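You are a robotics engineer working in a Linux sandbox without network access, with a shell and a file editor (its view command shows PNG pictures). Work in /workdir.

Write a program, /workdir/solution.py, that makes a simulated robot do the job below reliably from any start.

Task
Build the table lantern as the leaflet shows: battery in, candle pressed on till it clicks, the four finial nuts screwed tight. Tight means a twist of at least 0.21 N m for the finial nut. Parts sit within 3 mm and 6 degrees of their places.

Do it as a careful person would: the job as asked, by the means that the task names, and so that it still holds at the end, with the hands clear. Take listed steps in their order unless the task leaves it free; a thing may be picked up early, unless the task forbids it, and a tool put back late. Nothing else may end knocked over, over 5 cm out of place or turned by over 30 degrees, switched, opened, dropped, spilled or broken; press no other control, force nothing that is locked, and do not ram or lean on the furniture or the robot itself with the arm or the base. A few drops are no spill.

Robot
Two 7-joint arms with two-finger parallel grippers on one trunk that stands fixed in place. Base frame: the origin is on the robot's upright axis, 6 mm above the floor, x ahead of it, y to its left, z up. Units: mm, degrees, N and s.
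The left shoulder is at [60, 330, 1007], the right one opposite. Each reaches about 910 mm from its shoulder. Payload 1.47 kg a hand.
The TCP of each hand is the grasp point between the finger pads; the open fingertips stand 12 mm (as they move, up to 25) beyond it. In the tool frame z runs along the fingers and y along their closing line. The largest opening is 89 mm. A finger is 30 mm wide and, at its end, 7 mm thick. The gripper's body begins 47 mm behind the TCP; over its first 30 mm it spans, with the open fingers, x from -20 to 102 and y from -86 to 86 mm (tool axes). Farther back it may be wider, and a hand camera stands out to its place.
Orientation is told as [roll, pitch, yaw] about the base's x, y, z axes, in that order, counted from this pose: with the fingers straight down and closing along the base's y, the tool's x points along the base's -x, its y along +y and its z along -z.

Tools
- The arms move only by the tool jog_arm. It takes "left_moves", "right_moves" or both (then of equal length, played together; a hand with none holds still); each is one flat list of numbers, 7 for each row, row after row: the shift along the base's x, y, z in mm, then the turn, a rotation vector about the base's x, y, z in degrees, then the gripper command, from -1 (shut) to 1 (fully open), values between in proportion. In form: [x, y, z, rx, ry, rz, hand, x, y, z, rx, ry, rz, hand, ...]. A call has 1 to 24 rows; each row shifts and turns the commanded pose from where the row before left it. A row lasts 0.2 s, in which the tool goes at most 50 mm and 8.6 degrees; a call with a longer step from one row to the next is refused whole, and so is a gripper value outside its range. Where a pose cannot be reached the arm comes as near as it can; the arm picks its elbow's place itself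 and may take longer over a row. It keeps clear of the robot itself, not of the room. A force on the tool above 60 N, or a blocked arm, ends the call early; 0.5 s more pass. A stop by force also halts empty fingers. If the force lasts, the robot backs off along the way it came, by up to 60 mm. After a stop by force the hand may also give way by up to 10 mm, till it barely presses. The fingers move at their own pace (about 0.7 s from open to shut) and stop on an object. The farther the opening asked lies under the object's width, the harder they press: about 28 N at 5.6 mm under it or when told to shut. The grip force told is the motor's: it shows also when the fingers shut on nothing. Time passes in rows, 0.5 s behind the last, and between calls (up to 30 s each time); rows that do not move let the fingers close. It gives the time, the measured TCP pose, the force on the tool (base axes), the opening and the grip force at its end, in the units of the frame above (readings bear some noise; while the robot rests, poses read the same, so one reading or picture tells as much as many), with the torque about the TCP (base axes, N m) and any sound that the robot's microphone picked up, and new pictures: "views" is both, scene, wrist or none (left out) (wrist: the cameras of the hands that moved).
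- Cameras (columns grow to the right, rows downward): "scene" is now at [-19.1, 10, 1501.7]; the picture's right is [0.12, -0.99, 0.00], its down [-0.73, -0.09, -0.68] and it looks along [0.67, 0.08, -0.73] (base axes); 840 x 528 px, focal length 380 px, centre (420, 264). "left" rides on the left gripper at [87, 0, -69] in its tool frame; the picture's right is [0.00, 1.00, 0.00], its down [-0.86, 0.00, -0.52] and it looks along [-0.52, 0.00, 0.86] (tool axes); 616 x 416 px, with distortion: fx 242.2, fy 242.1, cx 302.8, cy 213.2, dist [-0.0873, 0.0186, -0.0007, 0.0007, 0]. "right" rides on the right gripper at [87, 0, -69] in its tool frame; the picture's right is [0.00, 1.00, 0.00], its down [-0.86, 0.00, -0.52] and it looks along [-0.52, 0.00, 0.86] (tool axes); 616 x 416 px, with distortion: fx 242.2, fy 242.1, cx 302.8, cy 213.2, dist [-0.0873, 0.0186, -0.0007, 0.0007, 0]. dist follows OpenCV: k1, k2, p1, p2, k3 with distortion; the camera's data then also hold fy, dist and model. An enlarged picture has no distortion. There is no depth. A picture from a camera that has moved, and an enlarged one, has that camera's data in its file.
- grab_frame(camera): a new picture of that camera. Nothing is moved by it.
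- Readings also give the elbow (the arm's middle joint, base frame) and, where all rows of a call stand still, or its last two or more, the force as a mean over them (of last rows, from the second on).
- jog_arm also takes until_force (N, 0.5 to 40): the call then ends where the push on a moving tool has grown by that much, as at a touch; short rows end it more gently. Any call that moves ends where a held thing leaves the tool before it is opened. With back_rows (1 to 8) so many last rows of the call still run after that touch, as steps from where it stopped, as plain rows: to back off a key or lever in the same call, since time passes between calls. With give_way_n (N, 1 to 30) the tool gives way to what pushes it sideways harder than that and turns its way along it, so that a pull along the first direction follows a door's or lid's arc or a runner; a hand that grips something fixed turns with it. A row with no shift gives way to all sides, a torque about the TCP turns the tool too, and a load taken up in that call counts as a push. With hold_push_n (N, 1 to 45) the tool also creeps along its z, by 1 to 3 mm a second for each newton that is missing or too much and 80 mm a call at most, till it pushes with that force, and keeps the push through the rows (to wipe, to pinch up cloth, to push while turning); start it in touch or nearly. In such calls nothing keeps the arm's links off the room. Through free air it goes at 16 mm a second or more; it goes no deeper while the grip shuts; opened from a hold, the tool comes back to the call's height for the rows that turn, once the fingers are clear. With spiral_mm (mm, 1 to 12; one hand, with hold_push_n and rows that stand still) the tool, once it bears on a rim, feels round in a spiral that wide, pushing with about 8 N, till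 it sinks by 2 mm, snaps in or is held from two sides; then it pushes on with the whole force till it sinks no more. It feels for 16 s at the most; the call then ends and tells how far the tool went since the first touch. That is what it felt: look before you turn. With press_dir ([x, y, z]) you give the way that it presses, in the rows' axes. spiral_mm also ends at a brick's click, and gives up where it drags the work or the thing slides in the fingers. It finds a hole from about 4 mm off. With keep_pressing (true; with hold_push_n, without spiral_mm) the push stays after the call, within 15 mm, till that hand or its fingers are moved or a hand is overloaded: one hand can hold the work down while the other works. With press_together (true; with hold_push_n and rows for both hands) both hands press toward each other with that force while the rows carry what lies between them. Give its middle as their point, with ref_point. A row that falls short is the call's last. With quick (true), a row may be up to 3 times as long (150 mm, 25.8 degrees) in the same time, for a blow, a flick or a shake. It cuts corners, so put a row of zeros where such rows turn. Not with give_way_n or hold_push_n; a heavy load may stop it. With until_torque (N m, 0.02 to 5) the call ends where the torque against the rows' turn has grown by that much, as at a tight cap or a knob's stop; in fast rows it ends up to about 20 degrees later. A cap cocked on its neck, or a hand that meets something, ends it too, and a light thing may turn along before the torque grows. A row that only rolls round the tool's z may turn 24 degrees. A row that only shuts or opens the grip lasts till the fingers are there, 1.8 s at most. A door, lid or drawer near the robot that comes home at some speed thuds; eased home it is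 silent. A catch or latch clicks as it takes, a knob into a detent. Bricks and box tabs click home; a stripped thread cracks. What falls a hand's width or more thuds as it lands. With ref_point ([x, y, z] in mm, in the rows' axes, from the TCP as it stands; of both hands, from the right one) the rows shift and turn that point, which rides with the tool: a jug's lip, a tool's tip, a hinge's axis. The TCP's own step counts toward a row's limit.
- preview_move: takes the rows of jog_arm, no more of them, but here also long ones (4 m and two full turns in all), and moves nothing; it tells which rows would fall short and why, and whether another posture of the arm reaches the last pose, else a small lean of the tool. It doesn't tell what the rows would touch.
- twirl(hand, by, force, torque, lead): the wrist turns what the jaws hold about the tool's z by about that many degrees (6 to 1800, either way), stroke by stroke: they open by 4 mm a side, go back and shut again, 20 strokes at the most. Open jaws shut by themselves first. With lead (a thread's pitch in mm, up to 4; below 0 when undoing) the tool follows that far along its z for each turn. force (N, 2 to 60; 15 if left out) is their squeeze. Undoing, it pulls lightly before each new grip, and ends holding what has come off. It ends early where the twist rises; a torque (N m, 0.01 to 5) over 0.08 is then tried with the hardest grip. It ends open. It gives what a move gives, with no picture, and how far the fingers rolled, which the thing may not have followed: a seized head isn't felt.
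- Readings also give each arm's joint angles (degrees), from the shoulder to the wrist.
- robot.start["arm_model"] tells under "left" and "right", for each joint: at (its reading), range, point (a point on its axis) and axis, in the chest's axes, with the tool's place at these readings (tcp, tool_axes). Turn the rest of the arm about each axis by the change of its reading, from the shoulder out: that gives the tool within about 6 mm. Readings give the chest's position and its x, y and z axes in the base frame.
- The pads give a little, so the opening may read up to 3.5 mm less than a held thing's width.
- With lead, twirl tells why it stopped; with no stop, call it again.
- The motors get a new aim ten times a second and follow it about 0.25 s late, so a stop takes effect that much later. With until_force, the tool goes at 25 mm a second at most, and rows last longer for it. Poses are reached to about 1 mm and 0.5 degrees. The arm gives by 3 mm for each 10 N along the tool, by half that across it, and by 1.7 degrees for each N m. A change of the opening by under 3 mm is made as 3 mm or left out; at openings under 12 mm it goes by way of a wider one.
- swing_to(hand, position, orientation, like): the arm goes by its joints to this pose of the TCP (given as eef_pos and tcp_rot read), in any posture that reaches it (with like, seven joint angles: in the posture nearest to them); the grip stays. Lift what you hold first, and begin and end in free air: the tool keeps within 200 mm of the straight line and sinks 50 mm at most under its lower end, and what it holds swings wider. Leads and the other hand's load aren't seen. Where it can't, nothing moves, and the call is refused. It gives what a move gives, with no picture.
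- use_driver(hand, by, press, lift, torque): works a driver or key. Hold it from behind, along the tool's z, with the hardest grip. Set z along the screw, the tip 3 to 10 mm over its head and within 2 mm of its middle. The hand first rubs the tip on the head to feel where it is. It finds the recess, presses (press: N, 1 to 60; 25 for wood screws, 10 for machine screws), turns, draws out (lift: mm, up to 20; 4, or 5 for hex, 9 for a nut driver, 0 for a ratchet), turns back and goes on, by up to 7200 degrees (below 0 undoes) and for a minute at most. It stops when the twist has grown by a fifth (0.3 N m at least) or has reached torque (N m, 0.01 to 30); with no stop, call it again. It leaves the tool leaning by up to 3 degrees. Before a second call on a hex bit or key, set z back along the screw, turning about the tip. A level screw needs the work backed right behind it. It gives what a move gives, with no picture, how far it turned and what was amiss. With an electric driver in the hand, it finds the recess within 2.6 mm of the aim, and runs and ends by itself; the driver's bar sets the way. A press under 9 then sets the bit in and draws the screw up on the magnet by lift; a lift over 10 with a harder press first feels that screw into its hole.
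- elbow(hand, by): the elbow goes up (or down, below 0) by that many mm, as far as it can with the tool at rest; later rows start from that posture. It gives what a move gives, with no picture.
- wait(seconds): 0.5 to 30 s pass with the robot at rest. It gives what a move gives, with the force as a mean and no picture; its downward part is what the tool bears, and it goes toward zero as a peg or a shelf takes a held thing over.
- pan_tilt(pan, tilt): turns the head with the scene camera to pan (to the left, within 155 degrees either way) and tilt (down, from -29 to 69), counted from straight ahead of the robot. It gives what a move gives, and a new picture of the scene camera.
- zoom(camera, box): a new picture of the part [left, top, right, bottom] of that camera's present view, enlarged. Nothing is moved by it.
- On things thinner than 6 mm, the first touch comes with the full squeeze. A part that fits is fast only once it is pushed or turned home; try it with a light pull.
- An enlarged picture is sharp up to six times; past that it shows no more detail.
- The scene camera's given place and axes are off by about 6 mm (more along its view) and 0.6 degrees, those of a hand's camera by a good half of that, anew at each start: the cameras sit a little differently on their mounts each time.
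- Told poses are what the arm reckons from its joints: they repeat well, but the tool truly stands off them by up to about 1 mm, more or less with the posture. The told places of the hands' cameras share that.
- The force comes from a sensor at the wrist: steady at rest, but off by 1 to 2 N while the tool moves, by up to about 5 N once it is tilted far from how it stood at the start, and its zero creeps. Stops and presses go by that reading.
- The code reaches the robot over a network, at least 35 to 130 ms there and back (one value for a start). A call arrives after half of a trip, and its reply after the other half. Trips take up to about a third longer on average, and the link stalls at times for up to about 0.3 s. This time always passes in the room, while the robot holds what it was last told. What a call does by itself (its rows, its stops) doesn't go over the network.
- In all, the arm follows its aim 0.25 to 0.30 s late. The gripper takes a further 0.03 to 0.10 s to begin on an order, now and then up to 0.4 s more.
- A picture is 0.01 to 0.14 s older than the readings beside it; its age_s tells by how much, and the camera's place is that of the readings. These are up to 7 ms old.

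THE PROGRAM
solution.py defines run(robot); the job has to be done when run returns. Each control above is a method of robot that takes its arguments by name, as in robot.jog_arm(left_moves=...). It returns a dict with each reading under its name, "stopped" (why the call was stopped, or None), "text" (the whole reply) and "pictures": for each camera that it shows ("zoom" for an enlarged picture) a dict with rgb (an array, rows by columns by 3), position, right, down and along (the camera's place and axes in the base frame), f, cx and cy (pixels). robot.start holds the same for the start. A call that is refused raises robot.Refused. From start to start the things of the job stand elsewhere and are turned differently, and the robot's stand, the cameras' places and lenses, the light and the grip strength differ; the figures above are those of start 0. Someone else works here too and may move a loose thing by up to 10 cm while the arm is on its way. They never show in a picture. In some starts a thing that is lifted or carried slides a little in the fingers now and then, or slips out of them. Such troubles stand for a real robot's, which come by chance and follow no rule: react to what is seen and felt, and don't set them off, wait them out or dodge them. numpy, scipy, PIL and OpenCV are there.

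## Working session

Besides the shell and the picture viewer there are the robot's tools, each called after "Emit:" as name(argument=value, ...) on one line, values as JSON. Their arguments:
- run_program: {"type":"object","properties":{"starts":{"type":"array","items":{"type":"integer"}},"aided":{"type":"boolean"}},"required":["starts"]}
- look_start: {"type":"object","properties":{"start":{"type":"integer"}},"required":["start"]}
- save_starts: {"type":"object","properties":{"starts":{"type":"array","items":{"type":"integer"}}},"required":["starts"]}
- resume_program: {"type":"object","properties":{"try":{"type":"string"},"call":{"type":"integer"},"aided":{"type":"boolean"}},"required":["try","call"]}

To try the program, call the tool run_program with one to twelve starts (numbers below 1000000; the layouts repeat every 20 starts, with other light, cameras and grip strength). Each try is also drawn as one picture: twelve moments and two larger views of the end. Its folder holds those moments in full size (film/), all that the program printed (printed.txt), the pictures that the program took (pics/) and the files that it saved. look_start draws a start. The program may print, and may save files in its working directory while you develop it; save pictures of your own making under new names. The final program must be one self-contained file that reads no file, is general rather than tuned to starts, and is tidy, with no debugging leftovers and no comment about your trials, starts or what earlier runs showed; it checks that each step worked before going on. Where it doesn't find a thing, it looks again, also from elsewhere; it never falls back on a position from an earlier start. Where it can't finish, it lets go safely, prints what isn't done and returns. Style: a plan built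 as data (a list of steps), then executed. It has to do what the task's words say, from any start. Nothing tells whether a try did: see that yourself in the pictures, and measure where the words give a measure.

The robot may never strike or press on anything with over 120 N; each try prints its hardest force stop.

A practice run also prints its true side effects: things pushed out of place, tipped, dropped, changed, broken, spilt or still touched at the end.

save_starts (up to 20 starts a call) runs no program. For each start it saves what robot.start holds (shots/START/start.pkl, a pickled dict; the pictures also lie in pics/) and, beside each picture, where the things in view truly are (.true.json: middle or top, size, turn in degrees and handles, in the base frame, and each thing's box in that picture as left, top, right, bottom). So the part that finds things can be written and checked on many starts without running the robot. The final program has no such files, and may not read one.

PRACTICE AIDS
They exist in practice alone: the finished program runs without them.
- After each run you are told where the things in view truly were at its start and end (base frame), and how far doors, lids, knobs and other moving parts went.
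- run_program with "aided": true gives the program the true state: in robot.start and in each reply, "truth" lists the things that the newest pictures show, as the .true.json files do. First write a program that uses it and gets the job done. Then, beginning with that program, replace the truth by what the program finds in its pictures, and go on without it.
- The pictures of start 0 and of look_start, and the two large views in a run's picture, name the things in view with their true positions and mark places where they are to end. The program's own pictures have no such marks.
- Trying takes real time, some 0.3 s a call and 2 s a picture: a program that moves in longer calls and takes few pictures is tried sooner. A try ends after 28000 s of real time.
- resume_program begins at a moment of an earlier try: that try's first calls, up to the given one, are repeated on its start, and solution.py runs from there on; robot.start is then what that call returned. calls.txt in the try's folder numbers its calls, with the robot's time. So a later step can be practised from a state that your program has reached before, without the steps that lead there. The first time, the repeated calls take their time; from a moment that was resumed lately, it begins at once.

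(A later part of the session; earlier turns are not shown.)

```bash
cd /workdir/dev; cat src/50_job.py src/55_find.py src/60_take.py
```

```text
# ---------------------------------------------------------------- what is known about the table

SEEN, CLEARLY_SEEN = 0.45, 0.6              # least support for a thing to count as seen
STANDING = (5, 5, 0.5, 0, 0, 5)             # spread of a thing that stands at a known height
SAG = (0.4, 0.4, 0.4, 0.05, 0.05, 0.05)     # spread of a hand's camera about its told pose
FAR_SAG = (0.8, 0.8, 0.8, 0, 0, 0)          # and of a camera that watches from afar
TABLE_SEARCH = upright(700, 0, 740)         # middle of the room in which the kit is first looked for
EDGE = Shape(4).line((0, -110, 0), (0, 110, 0))


class Job:
    def __init__(self, robot):
        self.link = Link(robot)
        self.hands = [Hand(self.link, side) for side in ("left", "right")]
        self.head = Camera(self.link, "scene")
        self.watchers = [self.head]
        self.table, self.lantern, self.stores = None, None, {}
        self.loose, self.lost = [], []
        self.busy, self.way = None, None

    def things(self, but=None):
        return [thing for thing in (self.table, self.lantern, *self.stores.values(), *self.loose) if thing not in (None, but)]

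    def use(self, hand):
        """Makes this the working hand, with the other one out of its way."""
        if self.busy is not hand:
            self.rest()
        self.busy = hand
        return hand

    def rest(self):
        if self.busy:
            self.busy.cross(self.busy.parking, self.things())
            self.busy.park()
            self.busy.grip(OPEN)
            self.busy = None

    def turn_head(self, pan):
        self.head.note(self.link("pan_tilt", pan=pan, tilt=48)["pictures"]["scene"])

    def look(self, camera, points, margin=8.0):
        screens = [hand.body(with_camera=hand is not camera.hand) for hand in self.hands if hand in (camera.hand, self.busy)]
        return camera.view(points, screens, margin)

    def views(self, points, margin=12.0):
        """Pictures of the points from the working hand, the head and the parked hands."""
        self.link("wait", seconds=0.5)
        near = [self.look(self.busy.camera, points, margin)] if self.busy else []
        far = [self.look(camera, points, margin + 15) for camera in self.watchers if camera is self.head or camera.hand is not self.busy]
        for view in far:
            view.sag.expect(FAR_SAG)
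        return near + far

    def look_from(self, hand, target, distance, yaw, lean):
        """Brings the hand's camera to look at the target from this distance."""
        pose = pointing(yaw, lean)
        pose = shift(*(target - carry(pose @ hand.camera.seat, (0, 0, distance)))) @ pose
        self.use(hand).travel(hand.eased(pose, hand.camera.seat[:3, 3]), self.things())
        self.link("wait", seconds=0.5)


def patch(middle, depth, width):
    """The corners of a level rectangle about this pose."""
    return carry(middle, [(depth / 2 * i, width / 2 * j, 0) for i, j in CORNERS])


def discover(job, shape, name):
    """Finds a large thing anywhere on the table with the head camera."""
    for pan, swing in ((0, 30), (15, 90), (-15, 180)):
        if pan:
            job.turn_head(pan)
        middle = TABLE_SEARCH if job.table is None else upright(*TABLE_SEARCH[:2, 3], job.table.place[2])
        view = job.look(job.head, patch(middle, 500, 1160))
        poses = [middle @ turn(z=yaw) for yaw in range(-swing, swing + 1, 6)]
        for _, pose in search([view], shape, poses, (240, 540), 6, keep=3):
            body = Body(shape, pose)
            if track([job.look(job.head, body.corners, 20)], body, [], 12, 6, (5, 5, 2, 0, 0, 5)) > SEEN:
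                return body
    raise Setback(f"the {name} was not found")


def survey(job):
    """Finds the base, the tray, the rack and the table's near edge."""
    for hand in job.hands:
        hand.park()
    job.turn_head(0)
    job.lantern = base = discover(job, BASE, "base")
    hand = job.use(job.hands[0])
    from_head = job.look(job.head, base.corners, 20)
    hand.travel(shift(*(base.place + (-200, 60, 330))) @ pointing(-20, 45), [])
    job.look_from(hand, base.place + 60 * UP, 400, hand.outward(base.place), 50)
    from_hand = job.look(hand.camera, base.corners, 40)
    before = base.pose
    if track([from_hand], base, [], 45, 4, (9, 9, 15, 0, 0, 5), rises=(-20, -10, 0, 10, 20)) < SEEN:
        raise Setback("the hand's camera does not see the base")
    job.head.mount.pose = inv(from_head.told) @ shift(*base.place - before[:3, 3]) @ from_head.pose
    fit([from_hand, from_head], [base.expect((3, 3, 3, 0, 0, 2))], cameras=[job.head])
    job.table = Body(TABLE, find_edge(job, hand))
    job.rest()
    for store, shape in (("tray", TRAY), ("rack", RACK)):
        job.stores[store] = discover(job, stocked(store, shape), store)


def find_edge(job, hand):
    """The table's near edge: the first long line on the way from the base to the robot."""
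    for back in (270, 340):
        edge = shift(*job.lantern.place * (1, 0.5, 1) - (back, 0, 0))
        job.look_from(hand, edge[:3, 3], 400, 0, 10)
        view = job.look(hand.camera, patch(edge, 220, 240))
        lines = search([view], EDGE, [edge @ turn(z=yaw) for yaw in range(-12, 13)], (100, 0.5), 2, keep=8)
        lines = [pose for score, pose in lines if score > 0.6]
        if lines:
            return max(lines, key=lambda pose: pose[0, 3])
    raise Setback("the table's edge was not found")


def relocate(job, body, name):
    """Brings the pose of the lantern, the tray or the rack up to date, wherever it has gone."""
    before, trials = upright(*body.place[:2], job.table.place[2], yaw_of(body.pose)), []
    for reach, swing in ((12, 6), (36, 18), (130, 45)):
        body.pose = before
        trials.append((track(job.views(body.corners, reach), body, job.things(), reach, swing, STANDING), body.pose))
        agreed = len(trials) > 1 and norm(step_between(trials[-2][1], body.pose)) < 3
        if trials[-1][0] > (SEEN if agreed else CLEARLY_SEEN):
            break
    share, body.pose = max(trials, key=lambda trial: trial[0])
    if share < SEEN:
        body.pose = before
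        raise Setback(f"the {name} was not found")


# ---------------------------------------------------------------- drawing the base within reach

TRAIL = 0.0042      # degrees by which the base swings round for each mm of pull and mm of lever


def choose_workplace(job):
    """Near the table's edge, between the arms and clear of the tray and the rack."""
    places = []
    for y in range(-60, 101, 5):
        x = max(carry(job.table.pose, (0, y + side - job.table.place[1], 0))[0] for side in (-75, 75)) + 80
        pose = upright(max(x, 560), y, job.table.place[2])
        places.append((Body(BASE, pose).gap(job.stores.values(), 30) - abs(y - 10) / 2, pose))
    return max(places, key=lambda place: place[0])[1]


def rod_grasp(job, rod, pull):
    """A hand and a pose from which to pinch this rod and pull it, so low down that the base does not tip."""
    options = []
    for hand, yaw, lean in itertools.product(job.hands, range(-45, 46, 15), (62, 68)):
        pose = shift(*rod) @ pointing(yaw, lean) @ shift(z=-10)
        back = carry(turn(z=yaw), (-55, 0, 15))
        stations = [shift(*offset) @ pose for offset in (0 * back, back, pull, pull + back)]
        if all(hand.reaches(station) for station in stations):
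            room = min(hand.body(station, 35).gap(job.things(job.lantern), 25) for station in stations)
            room = min(room, hand.body(pose, 35).gap([job.lantern], 25) + 15)
            options.append((room + 6 * (hand is job.busy) - abs(yaw) / 15 - lean / 6, room, hand, pose, back))
    _, room, hand, pose, back = max(options, key=lambda option: option[0], default=(0, 0, None, None, None))
    if room < 5:
        raise Setback("no hand can get at the base")
    return job.use(hand), pose, back


def draw_base(job):
    """Walks the base to the workplace, pulling its two near rods in turn."""
    lantern, workplace, height = job.lantern, choose_workplace(job), 70
    for _ in range(24):
        relocate(job, lantern, "base")
        square = upright(*lantern.place, wrap(yaw_of(lantern.pose), 90))
        near = [(-ROD, ROD, height), (-ROD, -ROD, height)]
        rods = carry(square, near)
        lags = (carry(workplace, near) - rods) * (1, 1, 0)
        first, second = np.argsort(-norm(lags, axis=1))
        if norm(lags[first]) < 9:
            lantern.pose = square
            job.rest()
            return
        pull = lags[first] * min(1, 1 - (norm(lags[second]) - 36) / norm(lags[first]))
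        hand, pose, back = rod_grasp(job, rods[first], pull)
        hand.grip(35)
        if norm(hand.pose[:3, 3] - pose[:3, 3]) < 160 and hand.pose[0, 3] < pose[0, 3] - 20:
            hand.follow([shift(*back) @ pose], 25)
        else:
            hand.travel(shift(*back) @ pose, job.things())
        if hand.follow([pose], 12, until_force=5):
            height = min(height + 4, 82)
        else:
            hand.grip(0)
            if 3 < hand.opening < 9:
                hand.move(pull, 10)
                swing = TRAIL * np.cross(rods[first] - lantern.place, pull)[2]
                lantern.pose = shift(*rods[first] + pull) @ turn(z=swing) @ shift(*-rods[first]) @ lantern.pose
            hand.grip(35)
        hand.move(back, 20)
    raise Setback("the base does not come to the workplace")


def calibrate(job):
    """Learns how the three cameras sit on their mounts from several views of the base, the tray and the rack."""
    lantern, views = job.lantern, []
    for hand, (store, whole) in zip(job.hands, job.stores.items()):
        job.look_from(hand, whole.place + 30 * UP, 380, hand.outward(whole.place), 25)
        of_store, of_base = job.look(hand.camera, whole.corners, 20), []
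        for roll, lean, distance in ((-100, 8, 290), (100, 8, 290), (0, 8, 290), (0, 60, 330)):
            job.look_from(hand, lantern.place + 70 * UP, distance, hand.outward(lantern.place) + roll, lean)
            of_base += [job.look(hand.camera, points) for points in (lantern.corners, lantern.corners[::2])]
            of_base[-1].sag = of_base[-2].sag.expect(SAG)
        fit(of_base, [lantern.expect((4, 4, 4, 0, 0, 2))], job.things(), slack=6, cameras=[hand.camera])
        if support(of_base, lantern) < SEEN:
            hand.camera.mount.pose = np.eye(4)
            raise Setback("the base is not where it was")
        whole.pose = upright(*whole.place[:2], lantern.place[2], yaw_of(whole.pose))
        if track([of_store], whole, [lantern], 16, 2, STANDING) < SEEN:
            raise Setback(f"the {store} is not where it was")
        of_store.sag.expect(SAG)
        views += [*of_base, of_store]
    job.rest()
    bodies = [lantern, *job.stores.values()]
    job.watchers = [job.head] + [hand.camera.parked() for hand in job.hands]
    for camera in job.watchers:
        from_afar = [job.look(camera, body.corners, 15) for body in bodies]
        fit(from_afar, [body.hold_fixed() for body in bodies], slack=8 if camera is job.head else 4, cameras=[camera])
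        views += from_afar
    cameras = job.watchers + [hand.camera for hand in job.hands]
    fit(views, [body.expect((2, 2, 1, 0, 0, 1)) for body in bodies], slack=2, cameras=cameras)
    job.table.pose = shift(z=lantern.place[2] - job.table.place[2]) @ job.table.pose
    job.stores["tray"].shape, job.stores["rack"].shape = TRAY, RACK
    job.loose = [Part(kind, job.stores[kind.store].pose @ home) for kind in KINDS for home in kind.homes]
# ---------------------------------------------------------------- finding parts that have been moved or dropped

AREA = 260.0        # side of the squares in which the table is searched
AREAS = [(x, y) for x in (120, 360) for y in (360, 120, -120, -360)]


def floor_under(things, places):
    """The height of what a part at each of the places would rest on; 0 beside the table."""
    floors = np.zeros(len(places))
    for thing in things:
        spots = carry(inv(thing.pose), places)[:, :2]
        for low, high in thing.shape.boxes:
            if (high - low)[:2].min() > 100:
                over = ((spots > low[:2]) & (spots < high[:2])).all(1)
                floors[over] = np.maximum(floors[over], thing.place[2] + high[2])
    return floors


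def restings(kind, pitch):
    """The ways in which a part may have come to rest, each as a list of poses at all turns."""
    def yaws(span, size):
        return np.arange(0, span, np.degrees(3 * pitch / size))
    standing = [turn(z=yaw) for yaw in yaws(360 / (kind.fold or 360), norm(np.ptp(kind.shape.corners[:, :2], axis=0)))]
    lying = [kind.lying(yaw) for yaw in yaws(360, np.hypot(kind.height, kind.width))]
    return [standing, lying] if kind.topples else [standing]


def suspects(job, kind, middle):
    """Poses in the square about middle at which the pictures show something like a part of this kind."""
    things, pitch = job.things(), 2.5 if norm(np.ptp(kind.shape.corners, axis=0)) < 60 else 4.0
    views = job.views(np.r_[patch(middle, AREA, AREA), patch(shift(z=kind.height + 40) @ middle, AREA, AREA)])
    grid = carry(middle, [(x, y, 0) for x, y in itertools.product(np.linspace(-AREA / 2, AREA / 2, 27), repeat=2)])
    for poses in restings(kind, pitch):
        matches = []
        for floor in np.unique(floor_under(things, grid)[floor_under(things, grid) > 0]):
            def admit(places):
                room = np.min([thing.gaps(places + 2 * UP) for thing in things], axis=0)
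                return (floor_under(things, places) == floor) & (room > min(kind.width, kind.height) / 4)
            poses_there = [shift(*middle[:2, 3], floor) @ pose for pose in poses]
            matches += search(views, kind.shape, poses_there, AREA / 2, pitch, keep=3, admit=admit)
        yield from (pose for _, pose in sorted(matches, key=lambda match: -match[0])[:3])


def hunt(job, part):
    """Searches the table for a lost part, first where it was last: from afar, then with a hand's camera from above."""
    last = shift(*part.place[:2], job.table.place[2])
    areas = [shift(*carry(job.table.pose, (x, y, 0))) for x, y in AREAS]
    areas = [last] + sorted(areas, key=lambda area: norm(area[:3, 3] - last[:3, 3]))
    looks = [(last, False), (last, True)] + [(area, close) for close in (False, True) for area in areas[1:]]
    for area, close in looks:
        if close:
            hand = min(job.hands, key=lambda hand: norm(area[:3, 3] - hand.shoulder))
            job.look_from(hand, area[:3, 3], 400, hand.outward(area[:3, 3]), 30)
        else:
            job.rest()
        trials = [Part(part.kind, pose) for pose in suspects(job, part.kind, area)]
        shares = [track(job.views(trial.corners), trial, job.things(), 6, trial.swing, trial.freedom) for trial in trials]
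        if max(shares, default=0) > SEEN + 0.1:
            part.pose = trials[np.argmax(shares)].pose
            job.lost.remove(part)
            job.loose.insert(0, part)
            return
    raise Setback(f"the {part.kind.name} was not found")


def take_stock(job):
    """Looks where the lantern, the tray and the rack now stand, and finds what is lost."""
    job.rest()
    relocate(job, job.lantern, "lantern")
    for name, store in job.stores.items():
        before, riders = store.pose, [part for part in job.loose if store.gaps([part.place])[0] < 9]
        relocate(job, store, name)
        if store.shape.apart(before, store.pose) < 3:
            store.pose = before
        for part in riders:
            part.pose = store.pose @ inv(before) @ part.pose
    for part in list(job.lost):
        hunt(job, part)


def sight_loose(job, part):
    """Looks closely at a waiting part; it counts as lost if it is not about where it was."""
    before, views = part.pose, job.views(part.corners)
    part.pose = part.straightened
    if track(views, part, job.things(), 8, part.swing, part.freedom) < SEEN:
        part.pose = before
        job.loose.remove(part)
        job.lost.append(part)
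        raise Setback(f"the {part.kind.name} is not where it was")
    if part.kind is BATTERY:
        nubs = [Body(NUB, pose) for pose in (part.pose, part.pose @ BATTERY.inverted)]
        right, wrong = (support(views[:1], nub) if len(views[0].visible(nub)) else 0.3 for nub in nubs)
        log("nub", right, wrong)
        if wrong > right:
            part.pose = nubs[1].pose
            raise Setback("the battery lies the other way round")
# ---------------------------------------------------------------- choosing a grip

FLAT_LEANS = (60, 70, 80, 90)   # with these a lying part can be taken and held upright
ALL_LEANS = (0, 10, 20, 30, 45, *FLAT_LEANS)


@dataclass
class Way:
    """How a part is handled: by which hand, its pose in the tool frame, and how it is turned when taken and when put."""
    part: Part
    hand: Hand
    hold: np.ndarray
    take: np.ndarray = None
    put: np.ndarray = None
    fall: float = 0.0


def hold_for(kind, grip, lean):
    """The part's pose in the tool frame, from where the fingertips' lowest corner has to be."""
    sin, cos, span = np.sin(np.radians(lean)), np.cos(np.radians(lean)), kind.shoulder - kind.tips
    if lean in FLAT_LEANS:
        corner = min(kind.width / 2 - 1.5, 19) - 32 * cos, 0, max(1.5, kind.shoulder - 30)
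    else:
        corner = max((span / 2 - 16 * sin) * sin / cos - 16 * cos, -0.22 * span * cos / max(sin, 1e-6)), 0, kind.tips
    return inv(shift(*grip) @ shift(*corner) @ pointing(0, lean) @ shift(16, 0, -fingertips(kind.width)))


def ways_for(job, part, leans):
    hands = sorted(job.hands, key=lambda hand: norm(part.place - hand.shoulder))
    return [Way(part, hand, hold_for(part.kind, grip, lean)) for hand in hands for grip in part.kind.grips for lean in leans]


def merit(job, way, pose, rise=12.0):
    """How well the hand can hold the part at this pose and rise from there; None where it cannot."""
    hand, things, gape = way.hand, job.things(way.part), way.part.kind.gape
    tool = pose @ inv(way.hold)
    top = shift(z=rise) @ tool
    if not (hand.reaches(tool) and hand.reaches(top)) or hand.body(tool, gape).gap(things, 2) < 1.2:
        return None
    room = hand.body(shift(z=8) @ tool, gape).gap(things, 10)
    return 3 * room + min(hand.slack(tool), hand.slack(top), 25) - abs(hand.roll(tool)) / 10 if room >= 4 else None


def best_of(options):
    """The option of the highest merit among (merit, option) pairs, or None."""
    return max((pair for pair in options if pair[0] is not None), key=lambda pair: pair[0], default=(None, None))[1]


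def plan_take(job, way, pose):
    """Tells whether the part can be taken at this pose. Boards sit loosely in their slots, so the hand may tip them a little."""
    kind = way.part.kind
    for tips in ((0,), (-3, 3)) if kind.store == "rack" else ((0,),):
        takes = [spin @ turn(x=tip) for spin in kind.turns for tip in tips]
        way.take = best_of((merit(job, way, pose @ take), take) for take in takes if abs((pose @ take)[2, 1]) < 0.2)
        if way.take is not None:
            return True
    return False


def plan_put(job, way, seat):
    """Tells whether the part can be led to the seat, or so near it that it slides home by itself."""
    kind = way.part.kind
    for fall in np.arange(0, kind.fall + 1, 5):
        lowest, rise = job.lantern.pose @ seat @ shift(z=fall), kind.gates[0] + 6 - fall
        put = best_of((merit(job, way, lowest @ spin, rise), spin) for spin in kind.turns)
        if put is not None:
            way.put, way.fall = put, fall + 3 * (fall > 0)
            return True
    return False


def direct_way(job, part, pose, seat):
    """A way to take the part at this pose and to seat it in the same grip, or None."""
    ways = ways_for(job, part, part.kind.leans if pose[2, 2] > 0.5 else FLAT_LEANS)
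    return next((way for way in ways if plan_take(job, way, pose) and plan_put(job, way, seat)), None)


def free_spots(job, part, resting):
    """Poses at which the part would rest freely in its store or on the table, the nearest first."""
    kind, things = part.kind, job.things(part)
    spots = [job.stores[kind.store].pose @ home @ resting for home in kind.homes]
    for x, y in itertools.product(range(25, 260, 20), range(-300, 401, 20)) if kind.store == "tray" else ():
        spot = job.table.pose @ shift(x, y)
        floors = floor_under(things, patch(spot, *np.ptp(carry(resting, kind.shape.corners)[:, :2], axis=0) + 20))
        if np.ptp(floors) < 1 and abs(floors[0] - spot[2, 3]) < PLATE + 2:
            spots.append(shift(z=floors[0] - spot[2, 3]) @ spot @ resting)
    for spot in sorted(spots, key=lambda spot: norm(spot[:3, 3] - part.place)):
        if Body(kind.shape, shift(z=7 if kind.store == "tray" else 17) @ spot).gap(things, 7) > 6:
            yield spot


def plan_rest(job, way, seat, lying=False):
    """Where to put the part down for a new grip: upright for its seat, or on its side so that it can be stood up."""
    part = way.part
    for resting in [part.kind.lying(yaw) for yaw in (90, -90)] if lying else [np.eye(4)]:
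        for spot in free_spots(job, part, resting):
            if max(hand.slack(shift(*spot[:3, 3] + 40 * UP) @ DOWN) for hand in job.hands) < 3 * MARGIN:
                continue
            pose = best_of((merit(job, way, spot @ spin), spot @ spin) for spin in part.kind.turns if abs((spot @ spin)[2, 1]) < 0.2)
            if pose is not None and (any(plan_take(job, other, pose) for other in ways_for(job, part, FLAT_LEANS)) if lying
                                     else seat is None or direct_way(job, part, pose, seat)):
                return pose
    return None


def relay_way(job, part, seat):
    """A way to take the part where it is and to put it down where it can be gripped better."""
    pose, ways = part.straightened, ways_for(job, part, ALL_LEANS)
    over = part.kind.inverted if pose[2, 2] < -0.5 else np.eye(4)
    for lying, half_turn, way in itertools.product((False, True)[:1 + (pose[2, 2] < 0.5)], (0, 180), ways):
        way = Way(part, way.hand, turn(z=half_turn) @ way.hold @ over)
        if plan_take(job, way, pose) and plan_rest(job, way, seat, lying) is not None:
            return way
    raise Setback(f"no grip was found for the {part.kind.name}")


def choose_way(job, kind, seat):
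    parts = [part for part in job.loose if part.kind is kind]
    ways = (direct_way(job, part, part.straightened, seat) for part in parts)
    return next(filter(None, ways), None) or relay_way(job, parts[0], seat)
```

```bash
cd /workdir/dev; cat src/70_seat.py src/90_plan.py t_dev.py build.py res.sh lg.sh
```

```text
# ---------------------------------------------------------------- taking, carrying and putting down

LOOPS = (1.0, 1.5, 2.0, 2.5, 3.0)   # radii with which a blocked part feels for its way


def take(job, way):
    """Picks the part up."""
    part, kind, hand = way.part, way.part.kind, job.use(way.hand)
    tool = part.straightened @ way.take @ inv(way.hold)
    bottom, top = np.sort(part.corners[:, 2])[[0, -1]] - carry(tool, hand_shape(kind.gape).skin)[:, 2].min()
    hand.grip(kind.gape)
    hand.travel(hand.eased(shift(z=max(top + 22, bottom + 85)) @ tool, way.hold[:3, 3]), job.things())
    sight_loose(job, part)
    pose = part.straightened @ way.take
    tool = pose @ inv(way.hold)
    if not hand.follow([hand.eased(shift(z=top + 6) @ tool, way.hold[:3, 3]), tool], 5, until_force=5):
        hand.settle(tool, tolerance=0.5)
    elif norm(step_between(hand.pose, tool)) > 3:
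        hand.failures.append(tool)
        raise Setback(f"the fingers met something above the {kind.name}")
    hand.grip(0)
    if not kind.width - 4 < hand.opening < kind.width + 2:
        raise Setback(f"the fingers did not close on the {kind.name}")
    job.loose.remove(part)
    job.way, hand.load, hand.hold = way, part, inv(hand.pose) @ pose
    hand.hold[1, 3] = way.hold[1, 3]
    hand.move(14 * UP, 5)


def sight_hold(job, hand, views):
    """Measures how the part sits in the fingers; it may have slid down or swung between the pads."""
    part, pads = hand.load, hand.pose @ shift(z=17)
    part.pose = hand.pose @ hand.hold
    spread, pivot = np.array([2, 0.6, 2, 0.8, 2, 0.8 * (part.kind.fold > 0)]), carry(inv(part.pose), pads[:3, 3])
    for drops, swings in (((0,), (0,)), ((-4, 0, 4, 8, 12), (-8, -4, 0, 4, 8))):
        starts = [shift(z=-drop) @ pads @ turn(y=swing) @ inv(pads) @ hand.pose @ hand.hold for drop in drops for swing in swings]
        part.pose = hand.pose @ hand.hold
        share = fit_best(views, part, starts, job.things(), spread, 2.5, pivot)
        if share > 0.7:
            break
    hand.hold = inv(hand.pose) @ part.pose
    part.expect(0.3 * spread, pivot)


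def sight_lantern(job, views, others):
    """Fits the lantern, and the far cameras to it."""
    lantern = job.lantern
    lantern.pose = upright(*lantern.place[:2], job.table.place[2], yaw_of(lantern.pose))
    fit(views, [lantern.expect((1.5, 1.5, 0.6, 0, 0, 0.6))], others, slack=3)
    if support(views, lantern, others, least=0) < SEEN:
        raise Setback("the lantern is not where it was")
    for view in views:
        view.sag.expect(view.sag.spread / 4)


def sight_load(job, hand, seat, close):
    """Measures the held part and the lantern in the same pictures; from close by, only the mouth of the guide counts."""
    part, lantern = hand.load, job.lantern
    mouth = carry(seat @ shift(z=part.kind.gates[0]), part.shape.corners[::2])
    views = job.views(np.r_[part.corners, carry(lantern.pose, mouth)], 14)
    sight_lantern(job, views, [part, *job.loose])
    sight_hold(job, hand, views)
    if close:
        near = Body(lantern.shape.between(mouth.min(0) - 20, mouth.max(0) + 20), lantern.pose, (1, 1, 0.6, 0, 0, 0.3))
        for view in views[1:]:
            view.sag.expect(FAR_SAG)
        fit(views, [part, near], job.loose, slack=1.2)
        lantern.pose, hand.hold = near.pose, inv(hand.pose) @ part.pose


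def tool_over(hand, target, height):
    """The tool's pose that holds its load this high over the target."""
    return hand.eased(shift(z=height) @ target @ inv(hand.hold), hand.hold[:3, 3])


def aim(hand, target, height):
    goal = tool_over(hand, target, height)
    if hand.follow([goal], 4, until_force=5):
        raise Setback(f"the {hand.load.kind.name} met something on its way down")
    hand.settle(goal, hand.hold[:3, 3])
    hand.tare = hand.force
    log("aimed", to_vector(inv(target) @ hand.load.pose))


def bring_over(job, way, seat):
    """Sets the held part exactly over the mouth of its guide."""
    hand, lantern, gate = way.hand, job.lantern, way.part.kind.gates[0]
    clear, put = lantern.shape.corners[-1, 2] + 20 - seat[2, 3], None
    while put is None or not np.allclose(put, way.put):
        put = way.put
        hand.travel(tool_over(hand, lantern.pose @ seat @ put, clear), job.things())
        sight_load(job, hand, seat @ put, close=False)
        if way.part.shape.apart(way.hold, hand.hold) > 3:
            way.hold = hand.hold
            plan_put(job, way, seat)
    descent = [tool_over(hand, lantern.pose @ seat @ put, height) for height in np.linspace(clear, gate + 14, 5)]
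    if hand.follow(descent, 5, until_force=5):
        raise Setback(f"the {way.part.kind.name} met something on its way down")
    sight_load(job, hand, seat @ put, close=True)
    aim(hand, lantern.pose @ seat @ put, gate + 3)


def wriggle(hand, radius, guided):
    """Presses lightly and leads the held part's foot round a small loop; a guided part is swayed about the grip."""
    start, foot = hand.pose, hand.load.place
    size = norm(hand.load.shape.corners[-1, :2])
    poses = []
    for index in range(11):
        offset = carry(turn(z=45 * index + 100 * radius), (radius * (0 < index < 10), 0, 0))
        twist = min(30 * radius / size, 2.5) * np.sin(0.4 * np.pi * index) * (hand.load.kind.fold > 0)
        sway = np.degrees(np.cross(offset, UP) / (start[2, 3] - foot[2])) if guided else np.zeros(3)
        poses.append(stepped(start, np.r_[offset * (not guided) - 2 * UP, sway + twist * UP]))
    hand.follow(poses)


def lower(hand, target, gates, goal, enough):
    """Lowers the held part toward the goal's height over the target, slowly at each gate.

    Where it is blocked above the height that is enough, it feels for its way. Returns the height that it got to."""
    part, blocked_at, tries = hand.load, np.inf, 0
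    while True:
        hand.relax()
        height, steps = part.place[2] - target[2, 3], []
        while height > goal or not steps:
            pace = 1 if any(-2 < height - gate < 8 for gate in (*gates, 0)) else min(5, max(1, height - goal))
            steps.append(np.r_[0, 0, -pace, 0, 0, 0])
            height -= pace
        hand.jog(steps, until_force=3.5)
        height = part.place[2] - target[2, 3]
        log("lower", goal, to_vector(inv(target) @ part.pose), hand.force - hand.tare)
        if height < enough:
            return height
        blocked_at, tries = height, 0 if height < blocked_at - 2 else tries + 1
        if tries == len(LOOPS):
            raise Setback(f"the {part.kind.name} does not go in")
        hand.relax()
        wriggle(hand, LOOPS[tries], guided=part.kind is POST and height < 60)


def put_down(job, seat):
    """Puts the held part on a free spot, from which it can be taken anew for this seat."""
    way, hand, part = job.way, job.way.hand, job.way.part
    spot = plan_rest(job, way, seat)
    if spot is None and part.kind.topples:
        spot = plan_rest(job, way, seat, lying=True)
    if spot is None:
        raise Setback(f"there is no room to put the {part.kind.name} down")
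    gate = 10 * (part.kind.store == "rack")
    hand.travel(tool_over(hand, spot, gate + 25), job.things())
    sight_hold(job, hand, job.views(part.corners))
    aim(hand, spot, gate + 4)
    lower(hand, spot, (gate,), goal=-5, enough=5)
    hand.let_go()
    part.pose = spot
    job.loose.insert(0, part)
    job.way = None


# ---------------------------------------------------------------- seating and fastening

TIGHT = 0.21        # N m
SNUG = 0.27         # N m, the twist aimed at
FIRM = 48.0         # N, enough for any push fit
SEATED = 2.0        # mm


def set_home(job, way, seat):
    """Guides the part down to its seat, or as far as the hand can follow it."""
    hand, kind = way.hand, way.part.kind
    if way.fall:
        lower(hand, job.lantern.pose @ seat, kind.gates, goal=way.fall, enough=kind.fall + 6)
    elif lower(hand, job.lantern.pose @ seat, kind.gates, goal=-6, enough=6) > SEATED:
        sight_load(job, hand, seat, close=False)
        lower(hand, job.lantern.pose @ seat, kind.gates, goal=-6, enough=SEATED)


def set_on(job, way, seat):
    """Sets the part on what it is to be fastened to."""
    gates = way.part.kind.gates
    lower(way.hand, job.lantern.pose @ seat, gates, goal=gates[0] - 9, enough=gates[0] - 2)


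def start_in(job, way, seat):
    """Starts the battery in its tight ring."""
    way.hand.move(-6 * UP, 1, until_force=3)
    way.hand.press(9)


def inspect(job, part, seat):
    """Looks how high a part that has been let go sits over its seat; it counts as lost if it is not there."""
    lantern, kind = job.lantern, part.kind
    if job.busy:
        job.busy.rise(lantern.place[2] + max(lantern.shape.corners[-1, 2], seat[2, 3] + kind.height + 8) + 42)
    starts = [lantern.pose @ seat @ shift(z=height) for height in np.arange(0, min(kind.gates[0], 70) + 2, 4)]
    last, part.pose = part.pose, starts[0]
    views = job.views(np.r_[part.corners, carry(starts[-1], part.shape.corners)], 25)
    sight_lantern(job, views, [part, *job.loose])
    if fit_best(views, part, starts, job.things(), (0.7, 0.7, 2, 1, 1, 1.5 * (kind.fold > 0)), 2) < SEEN - 0.1:
        part.pose, job.way = last, None
        job.lost.append(part)
        raise Setback(f"the {kind.name} is not on its seat")
    log("inspect", kind.name, to_vector(inv(lantern.pose @ seat) @ part.pose))
    return (inv(lantern.pose @ seat) @ part.pose)[2, 3]


def come_onto(job, part, seat, opening, tips):
    """Brings an upright hand over a placed part, with its fingertips so high above the part's underside."""
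    hold = inv(shift(z=tips) @ DOWN @ shift(z=-fingertips(opening)))
    target = upright(*(job.lantern.pose @ seat)[:2, 3], part.place[2], yaw_of(job.lantern.pose @ seat))
    for hand in sorted(job.hands, key=lambda hand: hand is not job.busy):
        spin = best_of((merit(job, Way(part, hand, hold), target @ spin, 4), spin) for spin in part.kind.turns)
        if spin is not None:
            break
    else:
        raise Setback(f"no hand can get at the {part.kind.name}")
    clear = max(job.lantern.corners[-1, 2], part.corners[:, 2].max()) + 15 - target[2, 3] - tips
    job.use(hand).travel(hand.eased(shift(z=clear) @ target @ spin @ inv(hold), hold[:3, 3]), [*job.things(), part])
    hand.grip(max(opening, 30))
    height = inspect(job, part, seat)
    tool = job.lantern.pose @ seat @ shift(z=height) @ spin @ inv(hold)
    hand.grip(opening)
    if hand.follow([hand.eased(shift(z=rise) @ tool, hold[:3, 3]) for rise in np.linspace(clear, 0, 5)], 5, until_force=5):
        raise Setback(f"the fingers met something above the {part.kind.name}")
    hand.settle(tool, hold[:3, 3], tolerance=0.5)
    hand.tare = hand.force
    return hand


def press_on_top(job, part, seat, opening, top, force, done=lambda: False):
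    """Presses with the fingertips on the part, top mm above its underside."""
    hand = come_onto(job, part, seat, opening, top + 5)
    hand.move(-10 * UP, 1.5, until_force=4)
    hand.press(force, done)
    hand.move(8 * UP, 4)


def nudge(job, part, seat, height):
    """Helps a part down that has stuck short of its seat."""
    if height > SEATED:
        off_middle = shift(*part.kind.grips[0])
        press_on_top(job, part, seat, 9 * (part.kind is POST), part.kind.height, 12)


def press_in(job, part, seat, height):
    press_on_top(job, part, seat, 0, 21, FIRM)


def click_on(job, part, seat, height):
    def clicked():
        return any(word in sound for sound in job.link.sounds for word in ("snap", "click"))
    if not clicked() or height > SEATED:
        press_on_top(job, part, seat, 20, 55, FIRM, clicked)
    if not clicked():
        raise Setback("the candle does not click")


def turning(degrees, rows=1):
    return [np.r_[0, 0, 0, -degrees * UP]] * rows


def regrip_nut(hand):
    """Turns the open hand back and takes the hardest grip; returns the torque that it read before."""
    hand.grip(NUT.gape)
    hand.jog(turning(min(hand.roll(hand.pose) - 50, 0) / 12, 12) + turning(0))
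    idle = hand.torque[2]
    hand.grip(0)
    hand.relax()
    return idle


def tighten(job, hand):
    """Turns the nut on by small steps and returns the most twist that it has borne.

    It stops where the lantern turns along. Where the pads slip early, they hold better in a long brisk stroke."""
    idle, twists, yaw = regrip_nut(hand), [0.0], yaw_of(job.lantern.pose)
    for step in range(1, 17):
        hand.jog(turning(3) + turning(0, 2))
        twists.append(hand.torque[2] - idle)
        if step % 4 == 0:
            relocate(job, job.lantern, "lantern")
        if np.mean(twists[-2:]) >= SNUG or abs(wrap(yaw_of(job.lantern.pose) - yaw)) > 4:
            log("twists", np.array(twists))
            return max(twists)
    log("twists", np.array(twists))
    for stroke, asked in enumerate((SNUG, TIGHT + 0.03, TIGHT + 0.02, TIGHT + 0.01, TIGHT + 0.01)):
        regrip_nut(hand)
        if "torque" in str(hand.jog(turning(8, 8), until_torque=asked)):
            twists.append(asked)
        hand.jog(turning(8, 1 if max(twists) >= SNUG else 10))
        log("stroke", asked, twists[-1])
        if max(twists) >= asked:
            break
    return max(twists)


def screw_tight(job, part, seat, height):
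    """Runs the nut down its thread and tightens it."""
    hand = come_onto(job, part, seat, NUT.gape, NUT.tips)
    for _ in range(4):
        if job.link("twirl", hand=hand.side, by=1800, force=20, torque=0.12, lead=1.0)["stopped"]:
            break
    twist = tighten(job, hand)
    hand.grip(NUT.gape)
    relocate(job, job.lantern, "lantern")
    if twist < TIGHT:
        raise Setback(f"the nut bears only {twist:.2f} N m")


def mount(job, kind, index, insert, fasten):
    """Fetches a part, seats it, fastens it and checks it; after a setback it goes on from where the part is."""
    seat = kind.seats[index]
    for _ in range(5):
        if job.way is None:
            take(job, choose_way(job, kind, seat))
        if job.way.put is not None or job.way.hand.load is None:
            break
        put_down(job, seat)
    else:
        raise Setback(f"the {kind.name} cannot be gripped for its seat")
    way, part = job.way, job.way.part
    if way.hand.load is not None:
        bring_over(job, way, seat)
        job.link.sounds.clear()
        insert(job, way, seat @ way.put)
        way.hand.let_go()
    height = inspect(job, part, seat)
    if fasten is not nudge or height > SEATED:
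        fasten(job, part, seat, height)
        if inspect(job, part, seat) > SEATED:
            raise Setback(f"the {kind.name} does not sit down on its seat")
    job.lantern.shape = Shape().include(job.lantern.shape).include(kind.shape, seat)
    job.way = None
# ---------------------------------------------------------------- the plan

@dataclass
class Step:
    name: str
    action: callable
    arguments: tuple = ()


PLAN = [
    Step("find the kit", survey),
    Step("draw the base within reach", draw_base),
    Step("calibrate the cameras", calibrate),
    Step("battery in", mount, (BATTERY, 0, start_in, press_in)),
    Step("candle pressed on", mount, (CANDLE, 0, set_on, click_on)),
    *(Step(f"post {index + 1}", mount, (POST, index, set_home, nudge)) for index in range(4)),
    *(Step(f"skirt board {index + 1}", mount, (SKIRT, index, set_home, nudge)) for index in range(4)),
    *(Step(f"lattice panel {index + 1}", mount, (PANEL, index, set_home, nudge)) for index in range(4)),
    Step("top frame", mount, (FRAME, 0, set_home, nudge)),
    *(Step(f"finial nut {index + 1} tight", mount, (NUT, index, set_on, screw_tight)) for index in range(4)),
    Step("roof", mount, (ROOF, 0, set_home, nudge)),
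    Step("hands clear", Job.rest),
]
ATTEMPTS = 6


def back_off(job):
    """Draws the working hand straight up; a held part that will not come along is left where it sticks."""
    hand = job.busy
    if hand is None or job.table is None:
        return
    top = job.lantern.corners[-1, 2] + 20
    if hand.load is not None and hand.load.place[2] < top - 5:
        if "force" in str(hand.rise(hand.pose[2, 3] + top - hand.load.place[2], until_force=12)) and hand.force[2] < -5:
            hand.let_go()
    if hand.load is None:
        hand.grip(max(hand.asked, min(hand.opening + 12, OPEN)))
        hand.rise(top + 45)


def regroup(job, attempt):
    """Gets ready for another attempt; a part still in the hand is given a new grip at every second one."""
    back_off(job)
    if job.busy and job.busy.load is not None:
        relocate(job, job.lantern, "lantern")
        if attempt % 2 == 0:
            job.way.hold, job.way.put = job.busy.hold, None
    elif len(job.stores) == 2:
        take_stock(job)


def perform(job, step):
    for attempt in range(ATTEMPTS):
        try:
            if attempt:
                regroup(job, attempt)
            step.action(job, *step.arguments)
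            return True
        except Setback as setback:
            print(f"{step.name}: {setback}")
    return False


def give_up(job):
    """Puts down what is held and takes the hands away."""
    def unload(job):
        if job.busy and job.busy.load is not None:
            put_down(job, None)
    for action in (back_off, unload, back_off, Job.rest):
        try:
            action(job)
        except Setback as setback:
            print(f"giving up: {setback}")


def execute(job, plan):
    for index, step in enumerate(plan):
        if not perform(job, step):
            give_up(job)
            print("Not done:", "; ".join(left.name for left in plan[index:]))
            return
    print("The lantern is built.")


def run(robot):
    execute(Job(robot), PLAN)
# ======== development wrapper (not part of the final program)
import builtins as _bi, pickle as _pk, time as _time, sys as _sys, os as _os, io as _io, traceback as _tb
np.set_printoptions(precision=2,suppress=True,linewidth=200)
_CFG={}
_N=[0]; _LOG=[None]; _JOB=[None]; _PICS=[True]
def log(*a):
    _bi.print("[%d]"%_N[0],*a,file=_LOG[0] or _sys.stdout,flush=True)
class _Rec:
    def __init__(s,robot):
        s.r=robot; s.start=robot.start; s.Refused=robot.Refused; s.f=open('rec.pkl','wb'); s.dump('start',{},robot.start)
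    def dump(s,name,kw,r):
        r=dict(r)
        if 'pictures' in r:
            r['pictures']={k:{**v,'rgb':cv2.imencode('.png',np.asarray(v['rgb']),[cv2.IMWRITE_PNG_COMPRESSION,1])[1]} for k,v in r['pictures'].items()}
        _pk.dump((name,kw,r),s.f); s.f.flush()
    def __getattr__(s,name):
        def call(**kw):
            _N[0]+=1
            try: r=getattr(s.r,name)(**kw)
            except s.Refused as e:
                s.dump(name,kw,{'refused':str(e)}); log('REFUSED',name,e); raise
            s.dump(name,kw,r); _note(name,kw,r); return r
        return call
def _note(name,kw,r):
    if name in ('zoom','grab_frame','pan_tilt','wait'): return
    side=kw.get('hand') or ('left' if 'left_moves' in kw else 'right' if 'right_moves' in kw else (_JOB[0].busy.side if _JOB[0] and _JOB[0].busy else 'left'))
    extra=[l for l in r.get('text','').split('\n') if not l.startswith(('t:','left_','right_','chest','head','left joints','right joints'))and l.strip()]
    m=np.reshape(kw.get(side+'_moves',np.zeros(7)),(-1,7))
    log('  .',name[:5],side[0],len(m),m[:,:3].sum(0).round(1),{k:v for k,v in kw.items() if 'moves' not in k and k not in('hand','like','position','orientation')} or '','t',r['t'],r[side+'_eef_pos'],r[side+'_tcp_rot'],'F',r[side+'_contact_force'],'w',r[side+'_grip_width'],' | '.join(extra).replace("stopped in row","STOP").replace("the force on the tool changed by as much as was asked; the commanded pose now lies","")[:600])
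def _overlay(view,bodies,others):
    im=cv2.resize((255*(view.rgb/255.)**0.7).astype(np.uint8),None,fx=1.5,fy=1.5,interpolation=cv2.INTER_CUBIC)
    for b,c in zip(bodies,itertools.cycle([(0,255,0),(0,200,255),(255,0,255)])):
        for u,v in view.pixels(carry(b.pose,view.visible(b,[*bodies,*others])[:,:3])):
            cv2.circle(im,(int(round(((u+.5)*1.5-.5)*16)),int(round(((v+.5)*1.5-.5)*16))),14,c,-1,cv2.LINE_AA,4)
    return im
def _dump(tag,views,bodies,others):
    if not _PICS[0]: return
    ims=[_overlay(v,bodies,others) for v in views[:3]]; h=max(i.shape[0] for i in ims)
    cv2.imwrite('dbg_%04d_%s.jpg'%(_N[0],tag),np.concatenate([np.pad(i,((0,h-len(i)),(0,0),(0,0))) for i in ims],1)[...,::-1],[cv2.IMWRITE_JPEG_QUALITY,88])
def _name(b): return b.kind.name.split()[-1] if hasattr(b,'kind') else 'lantern' if _JOB[0] and b is _JOB[0].lantern else 'body'
_depth=[0]; _track=track; _fit=fit; _perform=perform
def track(views,body,others,*a,**k):
    _depth[0]+=1; before=body.pose
    try: s=_track(views,body,others,*a,**k)
    finally: _depth[0]-=1
    log('track',_name(body),a[:2],'sup %.2f'%s,np.array([support([v],body,others,0) for v in views[:4]]),to_vector(body.pose),'moved',to_vector(inv(before)@body.pose)); _dump('track',views,[body],others); return s
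_fit_best=fit_best
def fit_best(views,body,starts,others,*a,**k):
    _depth[0]+=1; before=body.pose
    try: s=_fit_best(views,body,starts,others,*a,**k)
    finally: _depth[0]-=1
    if _depth[0]==0:
        log('best',_name(body),len(starts),'sup %.2f'%s,np.array([support([v],body,others,0) for v in views[:4]]),'moved',to_vector(inv(before)@body.pose)); _dump('best',views,[body,_JOB[0].lantern],others)
    return s
def fit(views,bodies,others=(),**k):
    before=[b.pose for b in bodies]; _fit(views,bodies,others,**k)
    if _depth[0]==0:
        for b,p in zip(bodies,before): log('fit',_name(b),'sup',np.array([support([v],b,[*bodies,*others],0) for v in views[:4]]),to_vector(b.pose),'moved',to_vector(inv(p)@b.pose))
        for c in k.get('cameras',()): log('   mount',c.name,to_vector(c.mount.pose))
        if len(bodies)>1 or k.get('cameras'): _dump('fit',views,bodies,others)
class _P(_pk.Pickler):
    def persistent_id(s,o):
        if isinstance(o,Link): return 'link'
        if isinstance(o,Kind): return 'kind:'+o.name
        if isinstance(o,type) and globals().get(o.__name__) is o and o.__module__==Job.__module__: return 'class:'+o.__name__
class _U(_pk.Unpickler):
    def persistent_load(s,i):
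        return s.link if i=='link' else [k for k in KINDS if k.name==i[5:]][0] if i.startswith('kind:') else globals()[i[6:]]
def perform(job,step):
    i=PLAN.index(step) if step in PLAN else -1
    with open('state_%02d.pkl'%i,'wb') as f: _P(f).dump((_N[0],job))
    log('STEP',i,step.name,'t',job.link.reading['t'],'cpu %.0f'%_time.process_time(),'real %.0f'%(_time.time()-_T0))
    return _perform(job,step)
def print(*a): log('SAY',*a); _sys.stdout.write(' '.join(map(str,a))[:150]+'\n')
def _restore(robot,path):
    u=_U(open(path,'rb')); u.link=Link(robot); _N[0],job=u.load(); return job
def _main(robot,cfg):
    global _T0
    _T0=_time.time(); first=0
    if cfg.get('state'): job=_restore(robot,cfg['state']); first=int(cfg['state'][-6:-4])
    else: job=Job(robot)
    _JOB[0]=job
    if cfg.get('pre'): cfg['pre'](job)
    execute(job,[s for i,s in enumerate(PLAN) if first<=i<cfg.get('until',99) and i not in cfg.get('skip',())])
    if cfg.get('post'): cfg['post'](job)
    log('END t',job.link.reading['t'],'cpu %.0f'%_time.process_time(),'real %.0f'%(_time.time()-_T0))
def run(robot):
    cv2.setNumThreads(1); _LOG[0]=open('log.txt','w'); _pk.dump({k:v for k,v in _CFG.items() if not callable(v)},open('cfg.pkl','wb'))
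    try: _main(_Rec(robot),_CFG)
    except Exception: log(_tb.format_exc()); _sys.stdout.write(_tb.format_exc()[-500:])
"""python3 build.py [tail.py ...]: concatenates src/* (and dev tails) into solution.py"""
import glob,sys,os
here=os.path.dirname(os.path.abspath(__file__))
parts=[open(f).read().strip('\n') for f in sorted(glob.glob(here+'/src/*.py'))]
parts+=[open(os.path.join(here,f)).read().strip('\n') for f in sys.argv[1:]]
open(here+'/../solution.py','w').write('\n\n\n'.join(parts)+'\n')
compile(open(here+'/../solution.py').read(),'solution.py','exec')
print('built',sum(p.count('\n')+3 for p in parts),'lines')
#!/bin/bash
# res.sh RUN STEP [extra python]: builds solution.py to resume at that step's saved state; prints try and call
d=$(ls -d /workdir/runs/$1*); s=$(printf '%s/state_%02d.pkl' $d $2)
printf '_CFG.update(state="%s")\n%s\n' "$s" "$3" > /workdir/dev/c.py
cd /workdir/dev; python3 build.py t_dev.py c.py; echo $(basename $d) $(grep "STEP $2 " $d/log.txt | head -1)
#!/bin/bash
# lg.sh RUN FROMSTEP [TOSTEP] [width]
f=$(ls -d /workdir/runs/$1*)/log.txt
awk -v a=$2 -v b=${3:-$2} '/\] STEP /{s=$3} s>=a && s<=b' $f | sed 's/  */ /g; s/\[ /[/g; s/jog_a //' | cut -c1-${4:-230}
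```

```bash
cd /workdir/dev; python3 build.py t_dev.py; df -h /workdir | tail -1; ls ../runs | tail -3
```

```text
built 1933 lines
/dev/vda        252G  4.7G   77G   6% /
032_start14
033_start14
034_start14
```

Emit:
run_program(starts=[16,17])

```text
start 16: the program ran to its end; ended at 2124 s after 1303 calls; force stops 0; side effects: none; picture: runs/035_start16/film.png
truly, at the start (base frame, mm): lantern base middle [818.0, 124.0, 835.0], turned -70.0 degrees; lantern battery middle [748.0, 396.0, 761.0], turned -82.0 degrees; grooved post middle [601.0, 330.0, 821.0], turned -82.0 degrees; skirt board middle [614.0, -118.0, 769.0], turned -88.0 degrees; lattice panel middle [618.0, -242.0, 800.0], turned -88.0 degrees; grooved post middle [610.0, 265.0, 821.0], turned -82.0 degrees; skirt board middle [664.0, -116.0, 769.0], turned -88.0 degrees; lattice panel middle [668.0, -240.0, 800.0], turned -88.0 degrees; grooved post middle [536.0, 320.0, 821.0], turned -82.0 degrees; skirt board middle [714.0, -115.0, 769.0], turned -88.0 degrees; lattice panel middle [718.0, -239.0, 800.0], turned -88.0 degrees; grooved post middle [546.0, 256.0, 821.0], turned -82.0 degrees; skirt board middle [764.0, -113.0, 769.0], turned -88.0 degrees; lattice panel middle [768.0, -237.0, 800.0], turned -88.0 degrees; top frame middle [566.0, 434.0, 764.0], turned -82.0 degrees; lantern roof middle [711.0, 479.0, 773.0], turned -82.0 degrees
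truly, at the end (base frame, mm): lantern base middle [602.0, 52.0, 835.0], turned -90.0 degrees; lantern battery middle [602.0, 52.0, 781.0], turned -89.0 degrees; grooved post middle [550.0, 104.0, 837.0], turned -89.0 degrees; skirt board middle [654.0, 51.0, 789.0], turned 90.0 degrees; lattice panel middle [654.0, 51.0, 856.0], turned -91.0 degrees; grooved post middle [549.0, 0.0, 837.0], turned -89.0 degrees; skirt board middle [603.0, 104.0, 789.0], turned 179.0 degrees; lattice panel middle [603.0, 104.0, 856.0], turned 179.0 degrees; grooved post middle [654.0, 103.0, 837.0], turned -90.0 degrees; skirt board middle [602.0, 0.0, 789.0], turned 179.0 degrees; lattice panel middle [601.0, 0.0, 856.0], turned 179.0 degrees; grooved post middle [653.0, -1.0, 837.0], turned -91.0 degrees; skirt board middle [550.0, 53.0, 789.0], turned -91.0 degrees; lattice panel middle [550.0, 53.0, 856.0], turned -91.0 degrees; top frame middle [603.0, 51.0, 912.0], turned -91.0 degrees; lantern roof middle [602.0, 52.0, 931.0], turned -121.0 degrees
roof: the roof has slipped out of the fingers
roof: the roof is not on its seat
roof: the roof has slipped out of the fingers
roof: the roof is not on its seat
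The lantern is built.

start 17: the program ran to its end; ended at 2189 s after 1244 calls; force stops 0; side effects: none; picture: runs/035_start17/film.png
truly, at the start (base frame, mm): lantern base middle [826.0, -8.0, 829.0], turned -84.0 degrees; lantern battery middle [770.0, 271.0, 756.0], turned -89.0 degrees; grooved post middle [615.0, 223.0, 815.0], turned -89.0 degrees; skirt board middle [575.0, -228.0, 763.0], turned -87.0 degrees; lattice panel middle [582.0, -351.0, 795.0], turned -87.0 degrees; grooved post middle [617.0, 158.0, 815.0], turned -89.0 degrees; skirt board middle [625.0, -225.0, 763.0], turned -87.0 degrees; lattice panel middle [632.0, -348.0, 795.0], turned -87.0 degrees; grooved post middle [550.0, 222.0, 815.0], turned -89.0 degrees; skirt board middle [675.0, -221.0, 763.0], turned -87.0 degrees; lattice panel middle [682.0, -345.0, 795.0], turned -87.0 degrees; grooved post middle [552.0, 157.0, 815.0], turned -89.0 degrees; skirt board middle [725.0, -218.0, 763.0], turned -87.0 degrees; lattice panel middle [732.0, -342.0, 795.0], turned -87.0 degrees; top frame middle [593.0, 331.0, 758.0], turned -89.0 degrees; lantern roof middle [743.0, 358.0, 767.0], turned -89.0 degrees
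truly, at the end (base frame, mm): lantern base middle [572.0, -1.0, 829.0], turned -89.0 degrees; grooved post middle [520.0, 50.0, 831.0], turned -89.0 degrees; grooved post middle [520.0, -54.0, 831.0], turned -89.0 degrees; grooved post middle [624.0, 51.0, 831.0], turned -90.0 degrees; skirt board middle [572.0, -53.0, 783.0], turned -179.0 degrees; lattice panel middle [572.0, -54.0, 851.0], turned 1.0 degrees; grooved post middle [624.0, -53.0, 831.0], turned -89.0 degrees; skirt board middle [520.0, -2.0, 783.0], turned -90.0 degrees; lattice panel middle [520.0, -2.0, 851.0], turned 90.0 degrees; top frame middle [572.0, -2.0, 906.0], turned -90.0 degrees; lantern roof middle [572.0, -2.0, 925.0], turned -120.0 degrees; electric candle middle [572.0, -1.0, 804.0], turned -90.0 degrees; finial nut middle [623.0, 51.0, 926.0], turned -128.0 degrees; finial nut middle [624.0, -53.0, 926.0], turned -95.0 degrees; finial nut middle [519.0, 50.0, 926.0], turned -129.0 degrees; finial nut middle [520.0, -54.0, 926.0], turned -97.0 degrees
The lantern is built.
```

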